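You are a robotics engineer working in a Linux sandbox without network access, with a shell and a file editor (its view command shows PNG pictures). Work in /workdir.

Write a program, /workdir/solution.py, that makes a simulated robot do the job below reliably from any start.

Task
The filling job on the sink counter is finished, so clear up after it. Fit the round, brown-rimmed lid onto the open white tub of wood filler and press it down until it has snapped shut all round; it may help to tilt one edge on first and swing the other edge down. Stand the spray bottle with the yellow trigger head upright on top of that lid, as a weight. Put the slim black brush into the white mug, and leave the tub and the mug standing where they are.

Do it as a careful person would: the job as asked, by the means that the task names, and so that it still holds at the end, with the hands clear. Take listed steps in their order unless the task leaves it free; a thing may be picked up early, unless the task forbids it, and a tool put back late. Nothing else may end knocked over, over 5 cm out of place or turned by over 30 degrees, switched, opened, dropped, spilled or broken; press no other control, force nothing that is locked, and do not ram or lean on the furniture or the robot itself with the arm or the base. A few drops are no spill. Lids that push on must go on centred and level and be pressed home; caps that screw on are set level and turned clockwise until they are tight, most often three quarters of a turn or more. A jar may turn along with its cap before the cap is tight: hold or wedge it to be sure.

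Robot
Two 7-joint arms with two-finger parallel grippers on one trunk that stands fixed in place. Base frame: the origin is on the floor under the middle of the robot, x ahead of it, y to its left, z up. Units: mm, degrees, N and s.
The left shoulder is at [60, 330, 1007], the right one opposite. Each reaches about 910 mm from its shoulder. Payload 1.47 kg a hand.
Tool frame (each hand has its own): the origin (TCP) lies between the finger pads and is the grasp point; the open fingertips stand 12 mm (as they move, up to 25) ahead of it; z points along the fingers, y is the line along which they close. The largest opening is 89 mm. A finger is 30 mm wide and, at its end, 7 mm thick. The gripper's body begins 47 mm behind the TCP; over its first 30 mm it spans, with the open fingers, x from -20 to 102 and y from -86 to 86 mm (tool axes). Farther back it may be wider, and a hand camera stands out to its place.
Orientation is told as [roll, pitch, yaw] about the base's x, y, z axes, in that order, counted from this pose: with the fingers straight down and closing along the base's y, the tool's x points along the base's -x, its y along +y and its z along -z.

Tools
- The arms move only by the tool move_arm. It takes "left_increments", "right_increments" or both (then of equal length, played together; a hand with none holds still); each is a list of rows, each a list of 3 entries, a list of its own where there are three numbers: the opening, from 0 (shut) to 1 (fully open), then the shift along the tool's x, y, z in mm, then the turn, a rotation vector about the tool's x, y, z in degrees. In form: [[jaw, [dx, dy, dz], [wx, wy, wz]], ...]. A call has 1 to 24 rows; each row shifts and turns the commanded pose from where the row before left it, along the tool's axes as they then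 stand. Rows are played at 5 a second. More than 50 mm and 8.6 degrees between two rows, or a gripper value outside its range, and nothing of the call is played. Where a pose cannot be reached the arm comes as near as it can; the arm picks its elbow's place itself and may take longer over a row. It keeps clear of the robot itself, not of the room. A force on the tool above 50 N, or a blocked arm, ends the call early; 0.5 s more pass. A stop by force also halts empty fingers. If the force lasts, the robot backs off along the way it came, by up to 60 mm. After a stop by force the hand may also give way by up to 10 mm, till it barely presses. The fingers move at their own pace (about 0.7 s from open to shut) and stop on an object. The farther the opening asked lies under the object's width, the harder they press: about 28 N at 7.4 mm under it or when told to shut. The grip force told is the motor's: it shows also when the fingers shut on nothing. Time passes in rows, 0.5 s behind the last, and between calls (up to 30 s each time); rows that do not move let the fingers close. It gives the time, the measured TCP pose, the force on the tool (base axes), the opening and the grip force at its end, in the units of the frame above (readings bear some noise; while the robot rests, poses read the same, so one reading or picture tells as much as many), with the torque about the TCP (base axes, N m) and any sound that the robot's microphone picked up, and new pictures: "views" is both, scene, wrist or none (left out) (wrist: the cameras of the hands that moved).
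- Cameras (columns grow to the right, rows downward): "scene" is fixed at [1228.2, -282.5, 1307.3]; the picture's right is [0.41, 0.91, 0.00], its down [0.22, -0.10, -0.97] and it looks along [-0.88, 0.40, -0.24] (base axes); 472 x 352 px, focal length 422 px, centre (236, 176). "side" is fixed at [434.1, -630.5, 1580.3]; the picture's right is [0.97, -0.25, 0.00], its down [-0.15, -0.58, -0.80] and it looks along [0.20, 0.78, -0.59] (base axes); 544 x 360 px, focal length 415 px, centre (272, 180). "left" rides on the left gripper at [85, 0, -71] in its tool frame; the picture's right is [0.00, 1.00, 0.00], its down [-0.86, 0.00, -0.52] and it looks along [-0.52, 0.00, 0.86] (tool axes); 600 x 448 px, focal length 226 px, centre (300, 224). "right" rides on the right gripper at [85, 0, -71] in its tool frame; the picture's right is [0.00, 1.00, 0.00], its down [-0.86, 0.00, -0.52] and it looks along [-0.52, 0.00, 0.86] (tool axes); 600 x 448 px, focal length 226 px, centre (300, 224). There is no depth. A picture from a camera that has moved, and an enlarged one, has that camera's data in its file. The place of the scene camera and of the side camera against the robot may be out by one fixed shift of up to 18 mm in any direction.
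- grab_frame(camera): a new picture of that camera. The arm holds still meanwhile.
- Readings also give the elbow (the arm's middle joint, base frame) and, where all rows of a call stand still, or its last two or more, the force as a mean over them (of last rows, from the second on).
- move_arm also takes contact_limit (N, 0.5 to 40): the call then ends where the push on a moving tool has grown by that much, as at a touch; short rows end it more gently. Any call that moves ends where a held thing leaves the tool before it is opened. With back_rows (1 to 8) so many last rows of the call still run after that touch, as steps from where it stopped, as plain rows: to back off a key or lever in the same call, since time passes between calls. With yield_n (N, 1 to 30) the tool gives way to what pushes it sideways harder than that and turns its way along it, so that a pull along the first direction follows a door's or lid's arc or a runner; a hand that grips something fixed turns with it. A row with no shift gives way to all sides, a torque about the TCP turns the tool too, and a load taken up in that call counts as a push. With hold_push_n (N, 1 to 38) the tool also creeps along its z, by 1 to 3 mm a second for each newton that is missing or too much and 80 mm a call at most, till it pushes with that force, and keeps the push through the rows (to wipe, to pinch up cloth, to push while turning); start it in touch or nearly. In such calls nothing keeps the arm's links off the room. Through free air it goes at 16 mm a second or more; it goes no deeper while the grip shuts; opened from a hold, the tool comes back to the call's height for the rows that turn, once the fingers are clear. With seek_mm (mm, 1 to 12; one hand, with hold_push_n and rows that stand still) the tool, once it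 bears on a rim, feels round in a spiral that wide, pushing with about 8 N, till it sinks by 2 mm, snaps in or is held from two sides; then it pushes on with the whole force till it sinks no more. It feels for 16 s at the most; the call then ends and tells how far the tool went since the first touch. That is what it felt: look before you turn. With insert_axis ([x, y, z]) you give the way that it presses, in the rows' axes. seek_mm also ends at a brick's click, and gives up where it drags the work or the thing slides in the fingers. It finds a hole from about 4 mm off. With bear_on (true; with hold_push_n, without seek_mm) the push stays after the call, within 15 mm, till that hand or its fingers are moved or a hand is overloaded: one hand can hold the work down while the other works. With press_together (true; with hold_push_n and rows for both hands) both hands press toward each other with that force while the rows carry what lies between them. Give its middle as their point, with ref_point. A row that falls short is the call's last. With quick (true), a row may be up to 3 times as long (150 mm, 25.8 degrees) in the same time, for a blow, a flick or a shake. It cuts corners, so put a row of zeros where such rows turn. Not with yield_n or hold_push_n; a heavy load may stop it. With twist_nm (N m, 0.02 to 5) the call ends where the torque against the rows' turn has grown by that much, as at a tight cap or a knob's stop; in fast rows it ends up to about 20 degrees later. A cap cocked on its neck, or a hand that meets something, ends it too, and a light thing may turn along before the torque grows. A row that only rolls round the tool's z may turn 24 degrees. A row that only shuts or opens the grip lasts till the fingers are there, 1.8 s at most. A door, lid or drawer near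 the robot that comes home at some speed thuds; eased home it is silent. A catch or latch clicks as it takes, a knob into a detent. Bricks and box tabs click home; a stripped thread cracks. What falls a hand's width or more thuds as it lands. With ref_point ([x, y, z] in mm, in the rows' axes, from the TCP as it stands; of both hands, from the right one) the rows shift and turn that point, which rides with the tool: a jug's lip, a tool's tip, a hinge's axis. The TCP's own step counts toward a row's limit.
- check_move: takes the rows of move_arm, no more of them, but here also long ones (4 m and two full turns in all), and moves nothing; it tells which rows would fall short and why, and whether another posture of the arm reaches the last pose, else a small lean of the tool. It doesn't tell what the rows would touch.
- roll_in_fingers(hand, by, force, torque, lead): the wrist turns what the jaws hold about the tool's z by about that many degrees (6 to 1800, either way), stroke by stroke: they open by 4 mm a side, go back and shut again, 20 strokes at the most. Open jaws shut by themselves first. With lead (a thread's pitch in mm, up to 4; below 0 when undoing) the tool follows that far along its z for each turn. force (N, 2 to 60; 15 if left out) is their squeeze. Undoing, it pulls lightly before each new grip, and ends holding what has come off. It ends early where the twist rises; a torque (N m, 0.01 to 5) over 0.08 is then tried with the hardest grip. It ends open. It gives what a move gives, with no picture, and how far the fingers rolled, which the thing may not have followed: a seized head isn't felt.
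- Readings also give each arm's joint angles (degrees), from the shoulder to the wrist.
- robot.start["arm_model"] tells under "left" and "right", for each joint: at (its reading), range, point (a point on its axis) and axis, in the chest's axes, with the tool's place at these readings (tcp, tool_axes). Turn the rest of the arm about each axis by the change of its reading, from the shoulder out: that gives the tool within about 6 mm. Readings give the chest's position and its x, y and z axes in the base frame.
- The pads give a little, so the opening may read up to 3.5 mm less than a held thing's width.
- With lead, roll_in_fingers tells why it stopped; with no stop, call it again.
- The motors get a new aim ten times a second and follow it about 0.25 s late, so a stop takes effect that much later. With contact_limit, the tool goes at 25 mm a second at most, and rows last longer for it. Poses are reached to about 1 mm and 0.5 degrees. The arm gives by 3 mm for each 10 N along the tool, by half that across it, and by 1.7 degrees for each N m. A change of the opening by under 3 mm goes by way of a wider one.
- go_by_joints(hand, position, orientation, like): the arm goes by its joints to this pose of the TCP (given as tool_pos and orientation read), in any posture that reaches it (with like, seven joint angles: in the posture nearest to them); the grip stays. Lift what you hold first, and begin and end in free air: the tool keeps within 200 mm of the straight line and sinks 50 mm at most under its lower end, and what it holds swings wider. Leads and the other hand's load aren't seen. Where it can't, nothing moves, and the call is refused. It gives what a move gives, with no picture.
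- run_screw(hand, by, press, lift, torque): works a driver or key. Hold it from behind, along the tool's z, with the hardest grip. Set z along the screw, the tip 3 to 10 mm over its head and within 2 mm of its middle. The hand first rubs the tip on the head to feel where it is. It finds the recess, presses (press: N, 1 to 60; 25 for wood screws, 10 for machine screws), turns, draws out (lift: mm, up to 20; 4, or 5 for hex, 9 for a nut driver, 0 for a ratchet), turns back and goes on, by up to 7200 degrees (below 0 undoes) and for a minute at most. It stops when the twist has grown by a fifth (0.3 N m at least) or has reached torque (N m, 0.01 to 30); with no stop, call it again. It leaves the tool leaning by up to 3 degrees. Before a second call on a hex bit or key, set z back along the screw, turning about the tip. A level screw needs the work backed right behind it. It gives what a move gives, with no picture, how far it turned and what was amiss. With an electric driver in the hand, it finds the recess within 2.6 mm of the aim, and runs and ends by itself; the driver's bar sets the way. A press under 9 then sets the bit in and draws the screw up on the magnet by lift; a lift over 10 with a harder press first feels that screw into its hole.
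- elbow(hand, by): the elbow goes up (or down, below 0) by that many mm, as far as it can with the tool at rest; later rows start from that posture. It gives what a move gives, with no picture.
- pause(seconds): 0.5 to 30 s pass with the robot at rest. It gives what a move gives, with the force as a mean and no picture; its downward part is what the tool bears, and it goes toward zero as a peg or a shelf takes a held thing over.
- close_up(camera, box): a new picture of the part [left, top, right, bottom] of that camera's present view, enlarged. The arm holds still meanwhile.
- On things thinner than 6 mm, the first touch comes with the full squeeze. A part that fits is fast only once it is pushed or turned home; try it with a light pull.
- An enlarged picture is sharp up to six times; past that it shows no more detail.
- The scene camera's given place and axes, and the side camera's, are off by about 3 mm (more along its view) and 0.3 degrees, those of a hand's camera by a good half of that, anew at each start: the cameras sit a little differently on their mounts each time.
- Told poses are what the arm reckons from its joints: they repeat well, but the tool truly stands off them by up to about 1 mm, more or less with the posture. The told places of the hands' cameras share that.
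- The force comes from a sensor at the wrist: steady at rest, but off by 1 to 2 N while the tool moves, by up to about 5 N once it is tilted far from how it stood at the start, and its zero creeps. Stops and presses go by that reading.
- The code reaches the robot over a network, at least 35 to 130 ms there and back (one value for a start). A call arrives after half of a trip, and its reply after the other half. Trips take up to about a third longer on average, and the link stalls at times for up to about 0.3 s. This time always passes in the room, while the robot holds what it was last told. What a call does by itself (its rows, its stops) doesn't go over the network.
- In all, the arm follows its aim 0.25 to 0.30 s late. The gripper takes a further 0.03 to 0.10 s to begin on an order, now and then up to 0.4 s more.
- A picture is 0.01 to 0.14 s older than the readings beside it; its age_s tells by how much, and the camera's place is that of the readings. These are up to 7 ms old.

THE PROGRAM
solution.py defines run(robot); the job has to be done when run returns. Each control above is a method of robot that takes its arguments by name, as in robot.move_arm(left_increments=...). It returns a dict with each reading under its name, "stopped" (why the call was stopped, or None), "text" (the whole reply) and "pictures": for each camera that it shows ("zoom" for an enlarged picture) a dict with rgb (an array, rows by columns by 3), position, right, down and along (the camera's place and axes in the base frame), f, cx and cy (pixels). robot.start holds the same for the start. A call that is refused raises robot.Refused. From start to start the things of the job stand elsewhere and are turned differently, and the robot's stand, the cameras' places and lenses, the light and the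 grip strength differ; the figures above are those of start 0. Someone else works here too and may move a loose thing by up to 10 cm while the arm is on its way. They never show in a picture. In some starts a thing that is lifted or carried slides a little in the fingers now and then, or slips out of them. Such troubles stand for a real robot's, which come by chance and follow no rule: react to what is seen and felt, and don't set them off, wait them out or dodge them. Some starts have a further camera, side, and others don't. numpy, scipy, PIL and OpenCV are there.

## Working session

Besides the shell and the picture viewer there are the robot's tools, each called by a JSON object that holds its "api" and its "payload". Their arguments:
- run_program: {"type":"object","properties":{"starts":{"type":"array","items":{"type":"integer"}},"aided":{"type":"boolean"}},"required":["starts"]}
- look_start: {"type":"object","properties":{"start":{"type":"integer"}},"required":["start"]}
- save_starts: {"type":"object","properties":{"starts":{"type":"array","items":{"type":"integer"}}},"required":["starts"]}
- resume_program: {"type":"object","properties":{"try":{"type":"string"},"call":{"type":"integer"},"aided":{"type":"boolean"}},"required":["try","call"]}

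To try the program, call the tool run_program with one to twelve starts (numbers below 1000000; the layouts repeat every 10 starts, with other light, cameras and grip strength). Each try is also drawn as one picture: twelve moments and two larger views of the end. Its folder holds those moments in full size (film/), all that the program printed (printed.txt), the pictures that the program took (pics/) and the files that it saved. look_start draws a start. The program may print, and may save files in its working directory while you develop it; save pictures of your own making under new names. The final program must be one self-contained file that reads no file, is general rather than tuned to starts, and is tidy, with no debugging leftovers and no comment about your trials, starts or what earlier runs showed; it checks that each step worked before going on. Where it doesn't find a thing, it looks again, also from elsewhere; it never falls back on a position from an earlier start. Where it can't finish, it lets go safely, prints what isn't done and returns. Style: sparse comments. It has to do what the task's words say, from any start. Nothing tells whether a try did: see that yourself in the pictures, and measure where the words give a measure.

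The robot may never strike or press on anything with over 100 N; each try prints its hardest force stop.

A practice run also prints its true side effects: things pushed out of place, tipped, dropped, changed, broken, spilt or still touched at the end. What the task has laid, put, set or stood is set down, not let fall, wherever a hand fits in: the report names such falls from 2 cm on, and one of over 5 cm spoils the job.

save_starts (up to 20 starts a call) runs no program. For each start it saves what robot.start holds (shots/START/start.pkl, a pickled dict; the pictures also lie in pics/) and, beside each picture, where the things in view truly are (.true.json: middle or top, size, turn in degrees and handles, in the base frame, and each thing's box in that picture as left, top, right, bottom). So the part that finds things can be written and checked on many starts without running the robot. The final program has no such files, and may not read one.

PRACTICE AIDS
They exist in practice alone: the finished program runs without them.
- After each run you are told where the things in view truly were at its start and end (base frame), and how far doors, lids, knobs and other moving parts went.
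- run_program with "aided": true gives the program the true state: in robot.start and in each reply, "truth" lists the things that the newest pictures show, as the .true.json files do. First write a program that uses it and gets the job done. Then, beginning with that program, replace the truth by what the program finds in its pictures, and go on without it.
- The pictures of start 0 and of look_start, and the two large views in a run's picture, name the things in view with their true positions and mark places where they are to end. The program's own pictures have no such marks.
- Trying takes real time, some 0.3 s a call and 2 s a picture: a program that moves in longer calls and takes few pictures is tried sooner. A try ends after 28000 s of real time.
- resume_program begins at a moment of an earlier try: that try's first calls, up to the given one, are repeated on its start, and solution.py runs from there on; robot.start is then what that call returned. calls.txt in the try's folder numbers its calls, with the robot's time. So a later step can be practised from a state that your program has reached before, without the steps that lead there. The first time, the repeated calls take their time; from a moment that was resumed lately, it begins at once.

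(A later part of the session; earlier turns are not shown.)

```bash
cd /workdir; cat src/e_ways.py; cat devlog.py devres2.py build.sh; ls runs | tail -30
```

```text
# ---------------------------------------------------------------- ways to do the steps

LID_INSET = 18.0  # how far the lid's middle stays on the counter while its rim overhangs
PINCH = np.array([0.0, 0.0, LID_R + 25 - 20])  # the lid's middle in the hand that pinches its rim
CARRY, HOVER = 120.0, 55.0  # the lid's height over the tub on the way there, and while the two are lined up
HOOKED = 12.0  # the lid's tilt on the tub when the fingers let go
STEEPEST = 42.0  # the most that the lid may droop in the fingers and still be hooked on
NECK_H, NECK_WIDTH, NECK_AHEAD = 184.0, 49.0, 10.0
BOTTLE_GAP = 85.0  # the carried bottle's height over the lid; it may slide this far before its head catches
CENTRED = 16.0  # the bottle's foot is wholly on the lid within this of its middle
BRUSH_GAP = 26.0
BRUSH_GRIPS = ((1, 136, 0), (1, 118, 4), (-1, BRUSH_L - BRUSH_HEAD - 4, 15))  # the head goes in first where it can


def facing(arm, point):
    """The level direction from the arm's shoulder to the point."""
    return unit(at(point - arm.chain.shoulder, 0))


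def tip_offset(rot, opening=0.0):
    """From a spot on a level surface to the TCP, when the fingertips stand on it."""
    reach = tip_reach(opening)
    corners = np.array([[x, y * (opening / 2 + 7), reach] for x in (-15, 15) for y in (-1, 1)]) @ rot.T
    return -corners[corners[:, 2] < corners[:, 2].min() + 2].mean(0) * [1, 1, 0] - UP * corners[:, 2].min()


def camera_pose(eye, target, roll=0.0):
    """The tool pose that puts its camera at eye, with the target in the free part of the picture."""
    along = unit(target - eye)
    right = turn(along, roll) @ unit(np.cross(UP, along))
    along = turn(right, -12) @ along
    rot = np.array([right, np.cross(along, right), along]).T @ CAMERA_AXES
    rot = Rotation.from_matrix(rot).as_matrix()
    return eye - rot @ CAMERA_PLACE, rot


def fingertip_ways(arms, spots, touch, lift=45.0):
    """Ways to come down on the first spot with shut fingers and pass over the others."""
    ways = []
    for arm, lean, yaw in itertools.product(arms, (0, 15, 30), range(-90, 91, 30)):
        out = facing(arm, spots[0])
        rot = turn(np.cross(UP, out), -lean) @ turn(UP, azimuth(out) + yaw) @ TOOL_DOWN
        offset = tip_offset(rot)
        stops = [Stop(spots[0] + offset + UP * lift, rot, 0)] + [Stop(spot + offset, rot, 0, touch) for spot in spots]
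        stops.append(Stop(spots[-1] + offset + UP * lift, rot, 0, touch))
        ways.append(Way(arm, stops, 0.3 * lean + 0.03 * abs(yaw), offset=offset))
    return ways


def hooked_pose(tub, rot, middle, droop, tilt, over, high):
    """The hand's pose with the lid tilted and its far edge at the tub's far rim.

    middle is where the lid's middle would be in the tool frame without its droop about the pinched rim.
    """
    ahead, across = rot[:, 2], np.cross(UP, rot[:, 2])
    rim = tub + ahead * (TUB_R + over) + UP * (TUB_H + high) - turn(across, tilt) @ ahead * (TUB_R + LID_R)
    tipped = turn(across, max(tilt - droop, 0))
    return rim - tipped @ (rot @ middle - ahead * LID_R), tipped @ rot


def lid_ways(arms, room, lid):
    """Ways to pinch the overhanging rim of a lid at this place, roll it over if it is upturned, and hook it on the tub."""
    counter, tub, ways = room.counter, room.things["tub"], []
    rolls = ((90, 180), (-90, 180)) if room.upturned else ((0,),)
    for arm, side, slant, swing, roll in itertools.product(arms, (-1, 1), range(-28, 29, 7), (0, -25, 25), rolls):
        ahead = turn(UP, slant) @ counter.inward
        rot = tool_axes(ahead, np.cross(UP, ahead) * side)
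        pos = lid + UP * (LID_H / 2 + 0.5) - rot @ PINCH
        load = Load("lid", np.vstack([ring(lid, LID_R), ring(lid + UP * LID_H, LID_R)]), (pos, rot))
        end = turn(UP, swing) @ turn(ahead, roll[-1]) @ rot
        above = hooked_pose(tub, end, PINCH, 0, 0, 0, CARRY)
        high = at(pos + counter.inward * 50, above[0][2])
        stops = [Stop(pos - ahead * 50, rot, 30, ["lid"]), Stop(pos, rot, 30, ["lid"]),
                 Stop(pos + UP * 25, rot, 10, ["counter"], load),
                 *[Stop(high, turn(ahead, angle) @ rot, 10, (), load) for angle in dict.fromkeys((0, *roll))],
                 Stop(*above, 10, (), load), Stop(*hooked_pose(tub, end, PINCH, 0, 20, 12, 0), 10, ["tub"], load),
                 Stop(*hooked_pose(tub, end, PINCH, 0, HOOKED, -55, 12), 17, ["tub", "lid"])]
        hidden = max(0, min(unit(tub + UP * (TUB_H + CARRY) - eye) @ end[:, 2] for eye in room.cameras) - 0.8)
        ways.append(Way(arm, stops, 0.15 * abs(slant) + 0.1 * abs(swing) + 200 * hidden, back=(pos, turn(ahead, roll[-1]) @ rot)))
    return ways


def nudge_ways(arms, lid, out, far):
    """Ways to push the lid's rim so far in from the side out, with the flank of the shut fingers."""
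    ways = []
    for arm, lean, roll, side in itertools.product(arms, (0, 15, 30, 45), range(-30, 31, 15), (1, -1)):
        rot = turn(out, roll) @ turn(np.cross(UP, out), -lean) @ tool_axes(-UP, out * side)
        pos = lid + UP * 4 + out * (LID_R + lean / 15) + rot @ [15 * side, 0, -15]
        stops = [Stop(pos + out * 12 + UP * 45, rot, 0), Stop(pos + out * 12, rot, 0, ["lid", "tub"]),
                 Stop(pos - out * far, rot, 0, ["lid", "tub"])]
        ways.append(Way(arm, stops, 0.5 * lean + 0.1 * abs(roll)))
    return ways


def bottle_ways(arms, room, goal):
    """Ways to take the bottle by its neck, best with its head across the fingers, and stand it on the goal."""
    foot, ways = room.things["bottle"], []
    points = np.vstack([ring(foot + UP * h, BOTTLE_R, 8) for h in (0, 75, 150, 260)])
    aside = max(np.vstack([ring(np.zeros(3), 12), ring(np.zeros(3), 30)]), key=lambda by: min(
        room.distance(points + by + UP * 15, ("bottle", "counter")).min(), 20) - 0.05 * length(foot + by - goal) - 0.2 * length(by))
    for arm, slant, dip, swing in itertools.product(arms, range(-60, 61, 15), (0, 15), range(-60, 61, 20)):
        level = turn(UP, slant) @ facing(arm, foot)
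        ahead = turn(np.cross(UP, level), dip) @ level
        rot = tool_axes(ahead, UP)
        pos = foot + UP * NECK_H - ahead * NECK_AHEAD
        load = Load("bottle", points, (pos, rot))
        spin = turn(UP, azimuth(facing(arm, goal)) + swing - azimuth(level))
        end, high = goal + spin @ (pos - foot), max(goal[2] - foot[2], 0) + BOTTLE_GAP
        stops = [Stop(pos - level * 85, rot, 76), Stop(pos, rot, 76, ["bottle"]),
                 Stop(pos + UP * 15 + aside, rot, 48, ["counter", "wall", "lid", "tub", "mug", "brush"], load),
                 Stop(pos + UP * high + aside, rot, 48, (), load),
                 Stop(end + UP * BOTTLE_GAP, spin @ rot, 48, (), load), Stop(end, spin @ rot, 48, ["lid", "tub"], load),
                 Stop(end - spin @ level * 85, spin @ rot, 76, ["bottle"])]
        ways.append(Way(arm, stops, 0.1 * dip + 0.06 * angle_between(spin, np.eye(3)) + 25 * (level @ room.trigger) ** 4))
    return ways


def brush_grip(room, end, grip, lean, roll, side):
    """The pose that pinches the brush no farther than grip mm from the end that goes in first."""
    axis = room.brush_axis * end
    rot = turn(axis, roll) @ turn(np.cross(UP, axis), -lean) @ tool_axes(-UP, axis * side)
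    spot = at(room.things["brush"] + axis * (BRUSH_L / 2 - grip + 10 * math.tan(math.radians(lean))), room.counter.top + 1)
    corner = np.array([-15 * side, 0, tip_reach(BRUSH_GAP)])
    return spot + UP * (BRUSH_GAP / 2 + 7) * abs(rot[2, 1]) - rot @ corner, rot


def brush_load(room, end, pose):
    """The brush in the hand; its first point is the end that goes in first."""
    return Load("brush", room.things["brush"] + np.linspace(0.5, -0.5, 7)[:, None] * room.brush_axis * end * BRUSH_L, pose)


def brush_pick_ways(arms, room):
    """Ways to pinch the brush and lift it; a grip is the end that goes first, how far from it, and a cost."""
    ways = []
    for arm, (end, grip, cost), lean, roll, side in itertools.product(arms, BRUSH_GRIPS, range(0, 61, 15), (-6, 0, 6), (1, -1)):
        pos, rot = brush_grip(room, end, grip, lean, roll, side)
        load = brush_load(room, end, (pos, rot))
        back = unit(UP - rot[:, 2])
        stops = [Stop(pos + back * 55, rot, BRUSH_GAP), Stop(pos, rot, BRUSH_GAP, ["brush", "counter"]),
                 Stop(pos + back * 25, rot, 10, ["counter", "mug", "tub", "wall"], load)]
        cost += 0.15 * abs(lean - 15) + 2 * abs(roll)
        ways.append(Way(arm, stops, cost, grip=(end, grip, lean, roll, side), load=load))
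    return ways


def brush_touch_ways(arms, room):
    """Ways to set the shut fingertips on the brush, best with their edge across it."""
    axis, ways = unit(at(room.brush_axis, 0)), []
    leans = [(0, 0), *itertools.product((15, 30, 45), (0, 90, 180, 270))]
    for arm, along, (lean, bearing), yaw in itertools.product(arms, (-60, -35, 0, 30, 55), leans, (0, 90, 180, 270)):
        level = turn(UP, bearing) @ axis
        rot = turn(np.cross(UP, level), -lean) @ tool_axes(-UP, turn(UP, yaw) @ level)
        pos = room.things["brush"] + room.brush_axis * along + UP * BRUSH_R + tip_offset(rot)
        stops = [Stop(pos + UP * 45, rot, 0), Stop(pos, rot, 0, ["brush", "counter"])]
        cost = 0.15 * lean + 0.1 * abs(along + 10) + 12 * (bearing % 180 > 0) + 10 * arm.random.random()
        ways.append(Way(arm, stops, cost, offset=tip_offset(rot)))
    return ways


def brush_drag_ways(room, touch):
    """Ways to make the touch a little behind the brush's ridge and drag it into the open."""
    (pos, rot), across, ways = touch.stops[1].pose, unit(np.cross(UP, room.brush_axis)), []
    points = room.things["brush"] + np.linspace(-0.5, 0.5, 7)[:, None] * room.brush_axis * BRUSH_L
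    for far, bearing in itertools.product((50, 90, 130), range(0, 360, 30)):
        by = heading(azimuth(room.brush_axis) + bearing) * far
        gaps = room.distance(np.linspace(points, points + by, 12), ("brush", "counter")).min(1)
        free = min(gaps[-1], 2 * room.counter.margin(points + by).min(), 90)
        onward = room.thing_distance("tub", np.linspace(points[3] + by, room.things["mug"], 9)).min()
        if free > 20 and gaps.min() > min(gaps[0], 10) - 3:
            first = pos - across * 6 * (across @ unit(by))
            stops = [Stop(first + shift, rot, 0, ["brush", "counter"]) for shift in (UP * 45, 0, by, by + UP * 45)]
            ways.append(Way(touch.arm, stops, 0.05 * far - 0.5 * (free + min(onward, 60)), by=by, offset=touch.offset))
    return ways


def brush_drop_ways(arm, mug, load):
    """Ways to lower the held brush aslant until its end is on the mug's floor."""
    tip, axis, ways = load.points[0], unit(load.points[0] - load.points[-1]), []
    for bearing, roll in itertools.product(range(0, 360, 30), range(0, 360, 45)):
        level = heading(bearing)
        slanted = turn(np.cross(UP, level), 66) @ level
        rot = tool_axes(slanted, turn(slanted, roll) @ -level) @ tool_axes(axis, UP).T
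        if rot[2, 2] > 0.1 or rot[:, 2] @ facing(arm, mug) < -0.3:
            continue
        pos = mug + level * 14 + UP * 7 - rot @ tip
        stops = [Stop(pos + UP * (MUG_H + 25) - level * 20, rot, 10, (), load), Stop(pos, rot, 10, ["mug", "counter"], load),
                 Stop(pos - rot[:, 2] * 45 + UP * 15, rot, 22, ["mug", "brush"])]
        ways.append(Way(arm, stops, 0.04 * min(roll, 360 - roll)))
    return ways


def brush_carry_ways(arm, mug, load, lead):
    """Ways to go on from the stops in lead straight to the mug, with the brush over the counter, and into it."""
    (pos, rot), tip, ways = lead[-1].pose, load.points[0], []
    away = at(pos + rot @ tip - mug, 0)
    beside = mug + away * min(1, 85 / length(away)) + UP * (MUG_H + 22)
    rise = Stop(pos + UP * max(0, mug[2] + (70 if length(away) > 90 else MUG_H + 10) - (pos + rot @ tip)[2]), rot, 10, ["mug"], load)
    for way in brush_drop_ways(arm, mug, load):
        turns = [rot] + [pose[1] for pose in between((pos, rot), (pos, way.stops[0].pose[1]), 1, 10)]
        for via in (turns[len(turns) // 2], turns[-1]):
            ways.append(Way(arm, lead + [rise, Stop(beside - via @ tip, via, 10, (), load)] + way.stops, way.cost + 0.8 * len(turns)))
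    return ways


def watch_ways(arm, target, distances=(150, 220, 290), heights=(380, 450)):
    """Places near the arm's shoulder from which its camera sees the target, and above it between the open fingers."""
    out, ways = facing(arm, target), []
    aside = np.cross(UP, out) * (1 if arm.hand == "left" else -1)
    for reach, wide, high in itertools.product(distances, (-140, -70, 0, 70), heights):
        eye = at(arm.chain.shoulder + out * reach + aside * wide, target[2] + high)
        ways.append(Way(arm, [Stop(*camera_pose(eye, target), MAX_OPENING)], -0.08 * wide + 0.02 * reach))
    return ways


def glance_ways(arm, bearing):
    """Ways to turn the hand about where it is, so that its camera looks down along the bearing."""
    eye, ways = arm.pos + arm.rot @ CAMERA_PLACE, []
    for short, roll, rise in itertools.product((0, 0.25, 0.5), (0, -20, 20), (0, 50)):
        place = at(eye, max(eye[2], arm.chain.shoulder[2] + 320 + rise))
        pose = camera_pose(place, place + heading(bearing * (1 - short)) - UP * 0.85, roll)
        ways.append(Way(arm, [Stop(arm.pos, arm.rot, arm.asked), Stop(*pose, arm.asked)], 60 * short + 0.3 * abs(roll)))
    return ways
"""Development wrapper: logs what the real eyes find against the truth (aided) and dumps the looks."""
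import sys,os,pickle,time
sys.path.insert(0,'/workdir')
import lib
from devworld import *
LOG=open('log.txt','w')
def log(*a): print(*a,file=LOG,flush=True)
class Spy:
    def __init__(s,robot): s._r=robot; s.start=robot.start; s.Refused=robot.Refused; s.T={}; s.fresh={}; s.clock=0; s.n=0; s.pics=[]; s.take(robot.start)
    def take(s,rep):
        t={t['name']:t for t in rep.get('truth') or []}; s.T.update(t); s.fresh.update(t); s.clock=rep.get('clock',s.clock)
    def __getattr__(s,k):
        f=getattr(s._r,k)
        def g(**kw):
            rep=f(**kw); s.take(rep); s.n+=1
            if k in('close_up','grab_frame'): s.pics.append((kw['camera'],dict(list(rep['pictures'].values())[0])))
            heard=rep['text'].partition('heard:')[2].split('\n')[0]
            if heard: log('    heard',s.n,heard)
            if rep.get('stopped') and 'contact_limit' not in kw: log('    STOP',s.n,rep['stopped'])
            return rep
        return g
def foot(t,name):
    r=Room(); set_truth(r,{NAMES[name]:t}); p=r.things[name]
    if name=='lid': p[2]=t['centre'][2]-4.7
    return p
class LogEyes(Eyes):
    k=0
    def look(self,points,skip):
        self.robot.pics=[]; views=Eyes.look(self,points,skip); self.k+=1
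        pics={c:{**p,'rgb':cv2.imencode('.jpg',p['rgb'],[1,93])[1]} for c,p in self.robot.pics}
        state={h:dict(pos=a.pos,rot=a.rot,opening=a.opening,posture=a.posture,load=a.load and (a.load.name,a.load.points)) for h,a in self.arms.items()}
        pickle.dump(dict(label=(skip+('handle',))[0],pics=pics,truth=dict(self.robot.fresh),arms=state,things=dict(self.room.things),axis=self.room.brush_axis,offsets=dict(self.offsets),counter=(self.room.counter.corner,self.room.counter.degrees)),open('look_%03d.pkl'%self.k,'wb'))
        return views
    def spot(self,name,views,middle,reach):
        t0=time.process_time(); s=Eyes.spot(self,name,views,middle,reach); t=self.robot.fresh.get(NAMES[name]); self.robot.fresh={}
        err=''
        if s and s.low_side is not None: log('    askew',s.x)
        if s and t:
            e=s.foot-foot(t,name); err='err %s%s'%(e,' BAD' if length(e)>7 and s.merit>LIKELY else '')+(' yaw %.0f'%((s.degrees-t['yaw']+180)%360-180) if name=='brush' else '')+(' tilt %d'%t['tilt'] if t['tilt']>1 else '')
        log('  %.0fs #%d L%d'%(self.robot.clock,self.robot.n,self.k),name,reach,s and '%s moved %.0f merit %.2f'%(s.foot,length((s.foot-middle)[:2]),s.merit),s and ' '.join('%s%d/%d'%(v.camera[:2],q[1]*100,q[0]*100) for v,q in zip(views,s.shares)),err,'%.1fs'%(time.process_time()-t0))
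        return s
    def survey(self):
        self.log={}; ok=Eyes.survey(self)
        for k,s in self.log.items():
            t=self.robot.T.get(NAMES[k]); log('survey',k,s and (s.foot,round(s.merit,2),t and s.foot-foot(t,k)))
        log('offsets',self.offsets); return ok
    def place_counter(self):
        Eyes.place_counter(self); log('counter',self.room.counter.corner,round(self.room.counter.degrees,1))
    def held_lid(self,arm):
        self.robot.fresh={}
        try: r=Eyes.held_lid(self,arm)
        except Failed as e: r=e
        x,sh,vs,parts,_=self.log; T=self.robot.fresh; err='tilt %s'%T.get('lid',{}).get('tilt')
        if len(x)>4 and 'lid' in T and NAMES['tub'] in T:
            (o,(p,R)),_=parts(x); tub=foot(T[NAMES['tub']],'tub'); err='rel err %s true rel %s tilt %d'%((p+R[:,2]*LID_H/2-at(x[4:],self.room.counter.top))-(T['lid']['centre']-tub),T['lid']['centre']-tub,T['lid']['tilt'])
        log('  %.0fs #%d L%d'%(self.robot.clock,self.robot.n,self.k),'held_lid',r,x,' '.join(v.camera[:2]+','.join('%d/%d'%tuple(u[::-1]*100) for u in q) for v,q in zip(vs,sh)),err)
        if isinstance(r,Failed): raise r
        return r
    def held_brush(self,arm):
        self.robot.fresh={}; r=Eyes.held_brush(self,arm); t=self.robot.fresh.get(NAMES['brush'])
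        log('  %.0fs #%d L%d'%(self.robot.clock,self.robot.n,self.k),'held_brush %.2f %d'%self.log,t and (t['centre']-arm.pos)@arm.rot-arm.load.points[3]); return r
    def find_handle(self):
        Eyes.find_handle(self); log('  handle',self.room.handle is not None and round(azimuth(self.room.handle)),self.robot.T.get(NAMES['mug'],{}).get('yaw'))
    def brush_in_mug(self):
        r=Eyes.brush_in_mug(self); log('  %.0fs #%d L%d'%(self.robot.clock,self.robot.n,self.k),'brush_in_mug',r,'%.2f'%self.log); return r
def dev_run(robot):
    spy=Spy(robot); lib.Eyes=LogEyes
    share=float(open('/workdir/noside.txt').read())
    if int(robot.start['pictures']['scene']['rgb'].sum())%100<share*100:
        spy.start={**robot.start,'pictures':{k:v for k,v in robot.start['pictures'].items() if k!='side'}}; print('NO SIDE'); log('>> NO SIDE')
    def both(*a):
        log('>> %.0fs #%d'%(spy.clock,spy.n),*a)
        if not (a and isinstance(a[0],str) and a[0] in ('rim','pressed','swing','down','lowered','brush','in mug') or str(a[0]).startswith('Done')): print('%.0fs #%d'%(spy.clock,spy.n),*a)
    lib.print=both
    pickle.dump({k:v for k,v in robot.start.items() if k!='pictures'},open('start.pkl','wb'))
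    lib.run(spy); print('end %.0fs'%spy.clock,spy.n,'calls')
from devlog import *
from devlog import log
import json
def resumed_job(robot,run,look):
    """A Job at a moment of a logged run."""
    S=pickle.load(open('/workdir/runs/%s/start.pkl'%run,'rb')); d=pickle.load(open('/workdir/runs/%s/look_%03d.pkl'%(run,look),'rb'))
    now=robot.pause(seconds=.5); pics={}
    for c in ('scene','side','right','left'):
        try: pics[c]=robot.grab_frame(camera=c)['pictures'][c]
        except robot.Refused: pass
    robot.start.update({**S,**now,'pictures':pics})
    spy=Spy(robot); lib.Eyes=LogEyes
    def both(*a): log('>> %.0fs #%d'%(spy.clock,spy.n),*a); print('%.0fs #%d'%(spy.clock,spy.n),*a)
    lib.print=both
    job=lib.Job(spy); job.room.counter=Counter(*d['counter']); job.things.update(d['things']); job.room.brush_axis=d['axis']; job.eyes.offsets=dict(d['offsets']); job.top_felt=True
    pickle.dump(S,open('start.pkl','wb'))
    return job,spy,d
def show(job,names=('lid','tub')):
    r=job.eyes.robot; r.fresh={}; r.grab_frame(camera='scene')
    print([(n,r.T[NAMES[n]]['centre'],r.T[NAMES[n]]['tilt']) for n in names],[(a.pos,a.opening,a.force) for a in job.arms if a.load])
#!/bin/bash
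cd /workdir; cat src/[a-y]_*.py > lib.py
057_start79
057_start80
057_start81
057_start82
057_start83
057_start84
057_start85
057_start86
057_start87
057_start88
057_start89
058_start83
059_start83
060_start84
061_start34
061_start54
061_start90
061_start91
061_start92
061_start93
061_start94
061_start95
061_start96
061_start97
061_start98
061_start99
062_start93
063_start98
064_start98
065_start98
```

```bash
cd /workdir; sed -n 1,300p src/g_job.py
```

```text
# ---------------------------------------------------------------- the job

class Job:
    def __init__(self, robot):
        self.room, self.mishaps = Room(), (Failed, robot.Refused)
        self.things = self.room.things
        self.arms = [Arm(robot, self.room, hand) for hand in HANDS]
        self.arms[0].other, self.arms[1].other = self.arms[::-1]
        self.eyes = Eyes(robot, self.room, self.arms)
        self.waiting = {}
        self.top_felt = False

    def busy(self, arms):
        return [arm for arm in arms if length(arm.pos - self.waiting.get(arm.hand, np.zeros(3))) > 5]

    def glance(self, arm, bearing):
        for way in best_ways(glance_ways(arm, bearing), 15, from_here=True)[:1]:
            arm.play([way.stops[1].pose], 30, 8)

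    def survey(self):
        """Look about until the counter and the things on it are found."""
        for i, bearings in enumerate(((-55, 35), (10, -25), (-90, 70), (-25, 5))):
            for arm, bearing in zip(self.arms, bearings):
                self.glance(arm, bearing)
            self.eyes.gather(HANDS)
            if i > 0 and self.eyes.survey():
                break
        else:
            raise Failed("the lid, the tub, the mug and the bottle are not all to be seen")
        self.withdraw()
        self.eyes.gather(HANDS)
        self.eyes.place_counter()
        self.eyes.look_over()
        self.eyes.find("brush")

    def withdraw(self):
        """Send the free arms to where they are out of the way and watch the counter."""
        middle = at(np.mean(list(self.things.values()), 0), self.room.counter.top + 40)
        for arm in self.busy(arm for arm in self.arms if not arm.load):
            begin(watch_ways(arm, middle), "a place to wait", 25)
            self.waiting[arm.hand] = arm.pos

    def start(self, ways, what, need=6.0):
        """Begin the best way; an arm that is at work goes on if it does nearly as well."""
        own = [way for way in ways if [way.arm] == self.busy(self.arms)]
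        if own:
            try:
                return begin(own, what, need, least=45)
            except Failed:
                pass
        self.withdraw()
        return begin(ways, what, need)

    def locate(self, name):
        """Where the thing is now; looks from other places if it is not seen from here."""
        if not self.eyes.find(name):
            self.withdraw()
            if not self.eyes.find(name, everywhere=True) and not self.look_round(lambda: self.eyes.find(name, everywhere=True)):
                raise Lost(f"the {name} is nowhere to be seen")
        return self.things[name]

    def look_round(self, found):
        """Look at the counter from further places until found() says so."""
        counter, seen = self.room.counter, False
        for v, arm in itertools.product((300, 480, 120), [arm for arm in self.arms if not arm.load]):
            try:
                begin(watch_ways(arm, counter.corner + counter.axes @ [-80, v, 0], (360, 440, 520)), "a place to look from", 25)
            except Failed:
                continue
            seen = found()
            self.withdraw()
            if seen:
                break
        return seen

    def drift(self, name):
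        """How far the thing stands from where it was last seen."""
        before = self.things[name]
        return self.locate(name) - before

    def has_moved(self, name, tolerance=8.0):
        """Whether the thing is seen elsewhere; a hand that hides it does not count as that."""
        before = self.things[name]
        if self.eyes.find(name) and length((self.things[name] - before)[:2]) > tolerance:
            return True
        self.things[name] = before
        return False

    # The lid

    def pinch_spot(self):
        """A place at the front edge that the lid can slide to and be pinched at."""
        counter, lid = self.room.counter, self.things["lid"]
        best = (-np.inf, None)
        for along in (0, 40, -40, 80, -80, 120, 160, -120, 200, 250):
            spot = lid + counter.edge * along + counter.inward * (LID_INSET - counter.inset(lid))
            path = np.linspace(lid, spot, 12) + UP * 5
            gaps = np.min([self.room.thing_distance(name, path) for name in self.things if name != "lid"]
                          + [counter.SINK_U - counter.local(path)[:, 0]], 0) - LID_R
            if not LID_R < (spot - counter.corner) @ counter.edge < counter.EDGE_LENGTH - LID_R:
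                continue
            self.things["lid"] = spot
            ways = best_ways(lid_ways(self.arms, self.room, spot), 3)
            self.things["lid"] = lid
            if ways:
                worth = ways[0].worth - 0.05 * abs(along) + 2 * min(0, gaps.min() - min(gaps[0], 8))
                best = max(best, (worth, spot), key=lambda pair: pair[0])
            if best[0] > 45:
                break
        if best[1] is None:
            raise Failed("there is no place at the counter's edge where the lid can be pinched")
        return best[1]

    def touch(self, way, spot, above=8.0, below=6.0):
        """Feel with the fingertips for the surface at the spot; gives its height."""
        arm = way.arm
        arm.move((spot + way.offset + UP * above, arm.aim[1]), step=15)
        if not arm.feel(-UP * (above + below)):
            arm.shift(UP * 45)
            raise Failed("the fingertips met nothing")
        return arm.pos[2] - way.offset[2]

    def slide_lid(self):
        """Slide the lid until its rim overhangs the counter's edge."""
        counter = self.room.counter
        spot, way = self.pinch_spot(), None
        for _ in range(10):
            lid = self.things["lid"]
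            if abs(counter.inset(lid) - LID_INSET) < 3 and abs((spot - lid) @ counter.edge) < 20:
                return
            finger = UP * (1.5 if self.room.upturned else LID_H) + counter.inward * 12
            if not way:
                way = self.start(fingertip_ways(self.arms, [lid + finger, spot + finger], ["lid", "counter"]), "the lid")
                if length(self.drift("lid")) > 15:
                    raise Failed("the lid was moved")
            height = self.touch(way, self.things["lid"] + finger, *(() if self.top_felt else (18, 14)))
            if self.has_moved("lid"):
                way.arm.shift(UP * 50)
                raise Failed("the lid was moved")
            if not self.top_felt:
                self.room.set_top(height - finger[2] + 0.3)
                self.eyes.place_counter()
                self.top_felt, counter = True, self.room.counter
                spot = at(spot + counter.inward * (LID_INSET - counter.inset(spot)), counter.top)
            way.arm.shift(-UP * 5.5)
            way.arm.shift(at(spot - self.things["lid"], 0), step=6)
            way.arm.shift(UP * 50)
            self.things["lid"] = spot
            if length(self.drift("lid")) > 40:
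                way = None
        raise Failed("the lid would not slide to the counter's edge")

    def lay_lid_back(self, arm, pos, rot):
        """Stand the held lid's far edge where it lay and let the near edge down on the lower finger."""
        lid, ahead, high = arm.load, rot[:, 2], self.room.counter.top + TUB_H + CARRY
        lean, arc = np.clip(lid.droop, 0, 68), []
        for share in np.linspace(1, 0, 7):
            rim = pos + rot @ PINCH + ahead * LID_R - turn(np.cross(UP, ahead), lean * share) @ ahead * 2 * LID_R
            tipped = turn(np.cross(UP, ahead), (lean - lid.droop) * share) @ rot
            arc.append((rim - tipped @ (lid.middle * share + PINCH * (1 - share) - [0, 0, LID_R]), tipped))
        arm.move((at(arm.aim[0], high), arm.aim[1]), (at(arc[0][0], high), rot), (arc[0][0] + UP * 25, arc[0][1]), step=15, degrees=4)
        arm.feel(-UP * 32, 3.0, 3.0)
        arm.release(24)
        arm.move(*arc[1:], step=4)
        arm.shift(-ahead * 50, step=8)

    def take_lid(self):
        """Pinch the overhanging rim and bring the lid high over the tub."""
        way = self.start(lid_ways(self.arms, self.room, self.things["lid"]), "the lid's rim", 3)
        arm, (before, pinch, lift, *carry, _, _) = way.arm, way.stops
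        if self.has_moved("lid", 6):
            raise Failed("the lid was moved")
        if not arm.play([pinch.pose], 6, 5, contact_limit=6) or self.has_moved("lid", 6):
            arm.move(before.pose, step=10)
            raise Failed("the lid did not come between the fingers")
        lift.load.middle, lift.load.droop = PINCH, 0.0
        arm.take(lift.load, 6, 13, lambda: self.lay_lid_back(arm, *way.back))
        arm.move(lift.pose, step=8)
        arm.move(*[stop.pose for stop in carry], step=20)
        return arm

    def hook_lid(self, arm):
        """Hook the held lid's far edge on the tub, swing the near edge down and let go."""
        lid, (start, rot) = arm.load, arm.aim

        def hooked(tilt, over, high):
            return hooked_pose(self.things["tub"], rot, lid.middle, lid.droop, tilt, over, high)

        for _ in range(8):
            over_tub = self.eyes.held_lid(arm)
            if lid.droop > STEEPEST:
                raise Failed("the lid has swung down in the fingers")
            hover, tilt = hooked(0, 0, max(HOVER, 16 + 2 * LID_R * math.sin(math.radians(lid.droop)))), max(20, lid.droop)
            if over_tub and length(hover[0] - arm.aim[0]) > 8:
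                arm.move(hover, step=15)
                continue
            if over_tub:
                droop = lid.droop
                arm.move(hooked(tilt, 12, 20), step=10, degrees=4)
                arm.move(hooked(tilt, 12, -3), hooked(20, 12, -3), hooked(20, 7, -1), step=3)
                arm.move(hooked(20, -2, 0.5), step=1.5)
                arm.move(hooked(HOOKED, -1, 0.5), step=2, degrees=1.5)
                if self.eyes.held_lid(arm) and length((hooked(HOOKED, -1, 0.5)[0] - arm.aim[0])[:2]) < 8:
                    if lid.droop < droop - 1.5:
                        arm.move(hooked(HOOKED, 5, 0.5), hooked(HOOKED, -1.5, 0.5), step=1.5, degrees=1.5)
                    break
                arm.shift(UP * 35, step=10)
            arm.move((at(arm.aim[0], start[2]), rot), step=15, degrees=5)
            self.locate("tub")
            arm.move(hooked(0, 0, CARRY), step=20)
        else:
            raise Failed("the lid could not be lined up with the tub")
        arm.shift(UP * 2)
        arm.release(17)
        self.things["lid"] = self.things["tub"] + UP * (SEATED_H - LID_H)
        arm.shift(-arm.aim[1][:, 2] * 35, step=3)
        arm.shift(-rot[:, 2] * 25 + UP * 30)

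    def nudge_lid(self, low):
        """Push in the side of the lid that hangs over the tub's rim."""
        far = max(2, (self.things["lid"] - self.things["tub"]) @ low) + 4
        way = self.start(nudge_ways(self.arms, self.things["lid"], low, far), "the lid's low side")
        if not self.has_moved("lid"):
            way.arm.move(way.stops[1].pose, step=10)
            way.arm.play([way.stops[2].pose], 2, 5, contact_limit=8)
            way.arm.move(way.stops[1].pose, way.stops[0].pose, step=10)
        self.locate("lid")

    def press(self, way, spot):
        """Press on the spot with about 27 N; gives its height under that force."""
        arm = way.arm
        arm.move((spot + way.offset + UP * 3, arm.aim[1]), step=15)
        rest = arm.force[2]
        for depth in (14, 6, 3, 3):
            if not arm.play([(arm.aim[0] - UP * depth, arm.aim[1])], 2.5, 5) or arm.force[2] - rest > 24:
                break
        height = arm.pos[2] - way.offset[2]
        arm.move((spot + way.offset + UP * 8, arm.aim[1]), step=8)
        return height

    def press_lid(self):
        """Centre the lid on the tub and press it until it has snapped shut all round."""
        top = self.room.counter.top
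        for attempt in range(6):
            middle = self.things["lid"] + UP * LID_H
            way = self.start(fingertip_ways(self.arms, [middle, *ring(middle, 44, 4)], ["lid", "tub"]), "the lid on the tub")
            arm, drift = way.arm, self.drift("lid")
            if self.things["lid"][2] < top + TUB_H / 2:
                raise Failed("the lid has come off the tub")
            if length(drift) > 15:
                continue
            if self.room.low_side is not None and length((self.things["lid"] - self.things["tub"])[:2]) > 4 and attempt < 4:
                self.nudge_lid(self.room.low_side)
                continue
            middle = at(middle + drift, top + SEATED_H)
            heights = []
            for spot in ring(middle, 44, 4):
                above = 16 if len(heights) < 2 else max(heights) + 4 - middle[2] + np.ptp(heights)
                heights.append(self.touch(way, spot, above, 9))
                arm.shift(UP * 18)
            print("rim", np.array(heights) - top)  #dbg
            if np.ptp(heights) > 1.3 and attempt < 4:
                arm.shift(UP * 30)
                self.nudge_lid(unit(np.array([heights[2] - heights[0], heights[3] - heights[1], 1e-6])))
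                continue
            middle[2] = np.mean(heights)
            heights = [self.press(way, spot) - top for spot in (middle, *ring(middle, 44, 4))]
            arm.shift(UP * 35)
            print("pressed", np.array(heights), self.room.sound)  #dbg
            if self.room.sound != "pop" and max(heights) < SHUT_H + (3.0 if self.room.sound else -1.5):
                self.things["lid"] = at(self.things["lid"], top + SHUT_H - LID_H)
                self.things["tub"] = at(self.things["lid"], top)
                return
        raise Failed("the lid has not snapped shut")

    def close_tub(self):
        if self.locate("lid")[2] < self.room.counter.top + TUB_H / 2:
            self.locate("tub")
            self.slide_lid()
            self.hook_lid(self.take_lid())
        self.press_lid()

    # The bottle

    def swing(self, arm):
        """How far to the side the held bottle's weight hangs from where it should, and whether the hand bears it."""
        force, moment = (arm.weigh() - arm.load.tare) @ arm.rot.T
        if force[2] > -3:
            return np.zeros(3), False
        return at(np.cross(force, moment) / (force @ force) - arm.rot[:, 2] * NECK_AHEAD, 0), True

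    def bear(self, arm, pose):
        """Carry the bottle to the pose, and feel on the way whether it still hangs as it was taken."""
        for part in between(arm.aim, pose, 80, 40):
            arm.move(part, step=20, degrees=4)
            swing, borne = self.swing(arm)
            print("swing", swing, borne, arm.opening)  #dbg
            if not borne or length(swing) > 25 or arm.opening < arm.held_width - 5:
```

```bash
cd /workdir; sed -n 300,530p src/g_job.py
```

```text
            if not borne or length(swing) > 25 or arm.opening < arm.held_width - 5:
                raise Failed("the bottle has slid in the fingers")

    def lower_bottle(self, arm, lowest):
        """Lower the hand, to this height at most, until it no longer bears the bottle; tells whether it came to that."""
        for _ in range(6):
            arm.feel(UP * (lowest - arm.aim[0][2]), 4.0, 3.0)
            arm.shift(-UP * 1.5)
            print("lowered", arm.pos[2] - lowest, ((arm.weigh() - arm.load.tare) @ arm.rot.T)[0], arm.opening)  #dbg
            if not self.swing(arm)[1]:
                return True
            if arm.aim[0][2] < lowest:
                break
        return False

    def leave_bottle(self, arm, level):
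        """Let go of the bottle that stands at this level; the fingers first sink from under its head if it has slid."""
        tare, slid = arm.load.tare, arm.pos[2] - level - NECK_H
        arm.load = None
        for opening in np.linspace(arm.opening, 76, max(1, round(slid / 9)) + 1)[1:]:
            arm.asked = opening
            arm.shift(-UP * (slid / round(slid / 9) if slid > 9 else 0), step=3)
        for _ in range(3):
            push = ((arm.weigh() - tare) @ arm.rot.T)[0, 2]
            if abs(push) < 2.5:
                break
            arm.shift(UP * math.copysign(6, push), step=3)
        arm.shift(-unit(at(arm.aim[1][:, 2], 0)) * 85, step=10)

    def stand_bottle_back(self, arm, foot, grasp, above):
        """Stand the held bottle plumb near where it was taken."""
        pos, rot = above.pose
        swing = rot @ arm.rot.T @ self.swing(arm)[0]
        if length(swing) > 28:
            rot = turn(np.cross(UP, swing), min(25, math.degrees(length(swing) / 170))) @ rot
        arm.move((at(pos, arm.aim[0][2]), rot), step=20, degrees=4)
        self.lower_bottle(arm, grasp.pose[0][2] - 8)
        self.things["bottle"] = foot + at(pos - grasp.pose[0], 0)
        self.leave_bottle(arm, foot[2])

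    def take_bottle(self, goal):
        way = self.start(bottle_ways(self.arms, self.room, goal), "the bottle", 4)
        arm, (before, grasp, lift, rise, *_) = way.arm, way.stops
        drift, foot = self.drift("bottle"), self.things["bottle"]
        if length(drift) > 10:
            raise Failed("the bottle was moved")
        for stop in (before, grasp, lift, rise):
            stop.pose = (stop.pose[0] + drift, stop.pose[1])
        arm.move(before.pose)
        for pose in between(before.pose, grasp.pose, 30, 5):
            if not arm.play([pose], 10, 5, contact_limit=4) or self.has_moved("bottle"):
                arm.move(before.pose, step=10)
                raise Failed("the bottle did not come between the fingers")
        arm.take(lift.load, NECK_WIDTH - 8, NECK_WIDTH + 6, lambda: self.stand_bottle_back(arm, foot, grasp, lift))
        arm.move(lift.pose, step=5)
        self.bear(arm, rise.pose)
        return way

    def stand_bottle(self):
        self.withdraw()
        goal = self.locate("lid") + UP * LID_H
        if length(self.locate("bottle") - goal) < CENTRED:
            return
        if self.room.sound == "pop" and self.things["bottle"][2] < goal[2] - 20:
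            self.close_tub()
            return self.stand_bottle()
        self.eyes.find("mug")
        way = self.take_bottle(goal)
        arm, above = way.arm, way.stops[-3]
        for _ in range(3):
            drift = at(self.things["lid"] - goal, 0)
            self.bear(arm, (above.pose[0] + drift, above.pose[1]))
            if self.has_moved("lid"):
                continue
            if self.lower_bottle(arm, above.pose[0][2] - BOTTLE_GAP - 8) and not self.has_moved("lid", 12):
                break
            arm.move((above.pose[0] + drift, above.pose[1]), step=10)
        else:
            raise Failed("the bottle did not come to stand on the lid")
        print("down", arm.pos - way.stops[-2].pose[0])  #dbg
        self.things["bottle"] = goal + drift
        self.leave_bottle(arm, goal[2])
        self.withdraw()
        if length(self.locate("lid") + UP * LID_H - self.locate("bottle")) > CENTRED:
            raise Failed("the bottle does not stand on the middle of the lid")

    # The brush

    def brush_way(self, straight=True):
        """The best way to pinch the brush among those that let it go into the mug, or None."""
        mug, best, worth = self.things["mug"], None, -np.inf
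        for pick in best_ways(brush_pick_ways(self.arms, self.room), 5, enough=30)[:40]:
            if worth > pick.worth - 20:
                break
            ways = brush_carry_ways(pick.arm, mug, pick.load, pick.stops) if straight else brush_drop_ways(pick.arm, mug, pick.load)
            for way in best_ways(ways, 5, enough=1)[:1]:
                if way.worth - pick.cost > worth:
                    best, worth = Way(pick.arm, way.stops if straight else pick.stops, grip=pick.grip), way.worth - pick.cost
        return best

    def lay_brush(self, arm, above, down):
        """Lay the held brush on the counter, with the hand going from the stop above to the place down."""
        if length(arm.aim[0] - above.pose[0]) > 1:
            begin([Way(arm, [above])], "a place for the brush", 0)
        arm.feel(down - above.pose[0] - UP * 4, 3.0, 3.0)
        arm.release(BRUSH_GAP)
        arm.shift((above.pose[0] - down) * 2.5, step=10)

    def take_brush(self, way):
        way = begin([way], "the brush", 5)
        arm, axis = way.arm, self.room.brush_axis
        if length(self.drift("brush")) > 10 or axis @ self.room.brush_axis < 0.98:
            raise Failed("the brush was moved")
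        pos, rot = brush_grip(self.room, *way.grip)
        back = way.stops[0].pose[0] - way.stops[1].pose[0]
        load = brush_load(self.room, way.grip[0], (pos, rot))
        above = Stop(pos + back * 0.45, rot, 10, ["counter"], load)
        if arm.play([above.pose], 6, 5, contact_limit=5) and not self.has_moved("brush"):
            if arm.play([(pos + UP * 5, rot)], 5, 5, contact_limit=5) and arm.feel(-UP * 8):
                arm.shift(UP * 1.0)
            if arm.pos[2] < pos[2] + 4 and not self.has_moved("brush"):
                print("brush", way.grip, arm.hand, arm.pos - pos)  #dbg
                arm.take(load, 4, 13, lambda: self.lay_brush(arm, above, pos))
                del self.things["brush"]
                arm.move(above.pose, step=10)
                return arm
        arm.move((pos + back, rot), step=12)
        raise Failed("the brush did not come between the fingers")

    def drag_brush(self):
        """Drag a brush that lies awkwardly out into the open."""
        drags = (best_ways(brush_drag_ways(self.room, touch), 4, enough=1)
                 for touch in best_ways(brush_touch_ways(self.arms, self.room), 4)[:10])
        way = begin(next(filter(None, drags), []), "the brush", 4)
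        arm, drift = way.arm, self.drift("brush")
        if length(drift) > 8:
            raise Failed("the brush was moved")
        self.touch(way, way.stops[1].pose[0] - way.offset + drift, 18, 16)
        print("drag", way.by, arm.pos - way.stops[1].pose[0], arm.rot[:, 2])  #dbg
        arm.shift(-UP * 3)
        arm.play([(arm.aim[0] + way.by, arm.aim[1])], 5, 5, contact_limit=12)
        arm.shift(UP * 45)
        self.withdraw()

    def carry_brush(self, arm):
        """Bring the held brush over the mug; gives the stops over it, in it and away from it."""
        mug, here = self.things["mug"], Stop(*arm.aim, 10, ["counter", "mug", "tub", "wall"], arm.load)
        for way in best_ways(brush_carry_ways(arm, mug, arm.load, [here]), 3, from_here=True)[:1]:
            arm.move(*[stop.pose for stop in way.stops[1:4]], step=20, degrees=6)
            return way.stops[3:]
        arm.shift(UP * 30)
        return begin(brush_drop_ways(arm, mug, arm.load), "the mug").stops

    def stow_brush(self):
        self.withdraw()
        self.locate("mug")
        if "brush" not in self.things and self.eyes.brush_in_mug():
            return
        if self.room.handle is None:
            self.eyes.find_handle()
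        for straight in (True, True, False):
            self.locate("brush")
            way = self.brush_way(straight)
            if way:
                break
            self.drag_brush()
        else:
            raise Failed("there is no way to bring the brush into the mug")
        arm = self.take_brush(way)
        for attempt in range(7):
            above, (pos, rot), (away, _) = (stop.pose for stop in self.carry_brush(arm))
            swing, drift = self.eyes.held_brush(arm), self.drift("mug")
            if swing > 4 or length(drift) > 12:
                continue
            arm.move((above[0] + drift, rot))
            met = arm.feel(pos + drift - UP * 8 - arm.aim[0], 2.0, 4)
            print("in mug", met, arm.pos - pos - drift, arm.opening)  #dbg
            if met and arm.pos[2] < pos[2] + 6 + 2 * attempt and not self.has_moved("mug", 15):
                break
            arm.move((above[0] + drift, rot), step=10)
        else:
            raise Failed("the brush did not go into the mug")
        arm.shift(UP * 2)
        arm.release(22)
        arm.shift(away - pos, step=8)
        self.withdraw()
        self.locate("mug")
        if not self.eyes.brush_in_mug() and not self.look_round(self.eyes.brush_in_mug):
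            raise Failed("the brush is not seen in the mug")

    # Mishaps

    def recover(self):
        """Set down what is held, where it was taken or else where it is, bring the arms back and look about."""
        for attempt in range(4):
            try:
                for arm in self.arms:
                    if arm.load and attempt < 2:
                        arm.load.put_back()
                    elif arm.load:
                        arm.feel(-UP * 300, 4.0, 4.0)
                        arm.release(arm.opening + 25)
                        arm.shift(-arm.aim[1][:, 2] * 60)
                self.withdraw()
                return self.eyes.look_over()
            except self.mishaps as trouble:
                print(trouble)

    def persist(self, step, patience=8):
        """Do the step, beginning anew after each mishap; tells whether it got done."""
        met, self.room.variety = [], 0
        while patience > 0:
            try:
                step()
                return True
            except self.mishaps as trouble:
                print(trouble)
                self.room.variety = 10 * met.count(str(trouble))
                met.append(str(trouble))
                patience -= 4 if isinstance(trouble, Lost) else 1
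                self.recover()
        return False
```

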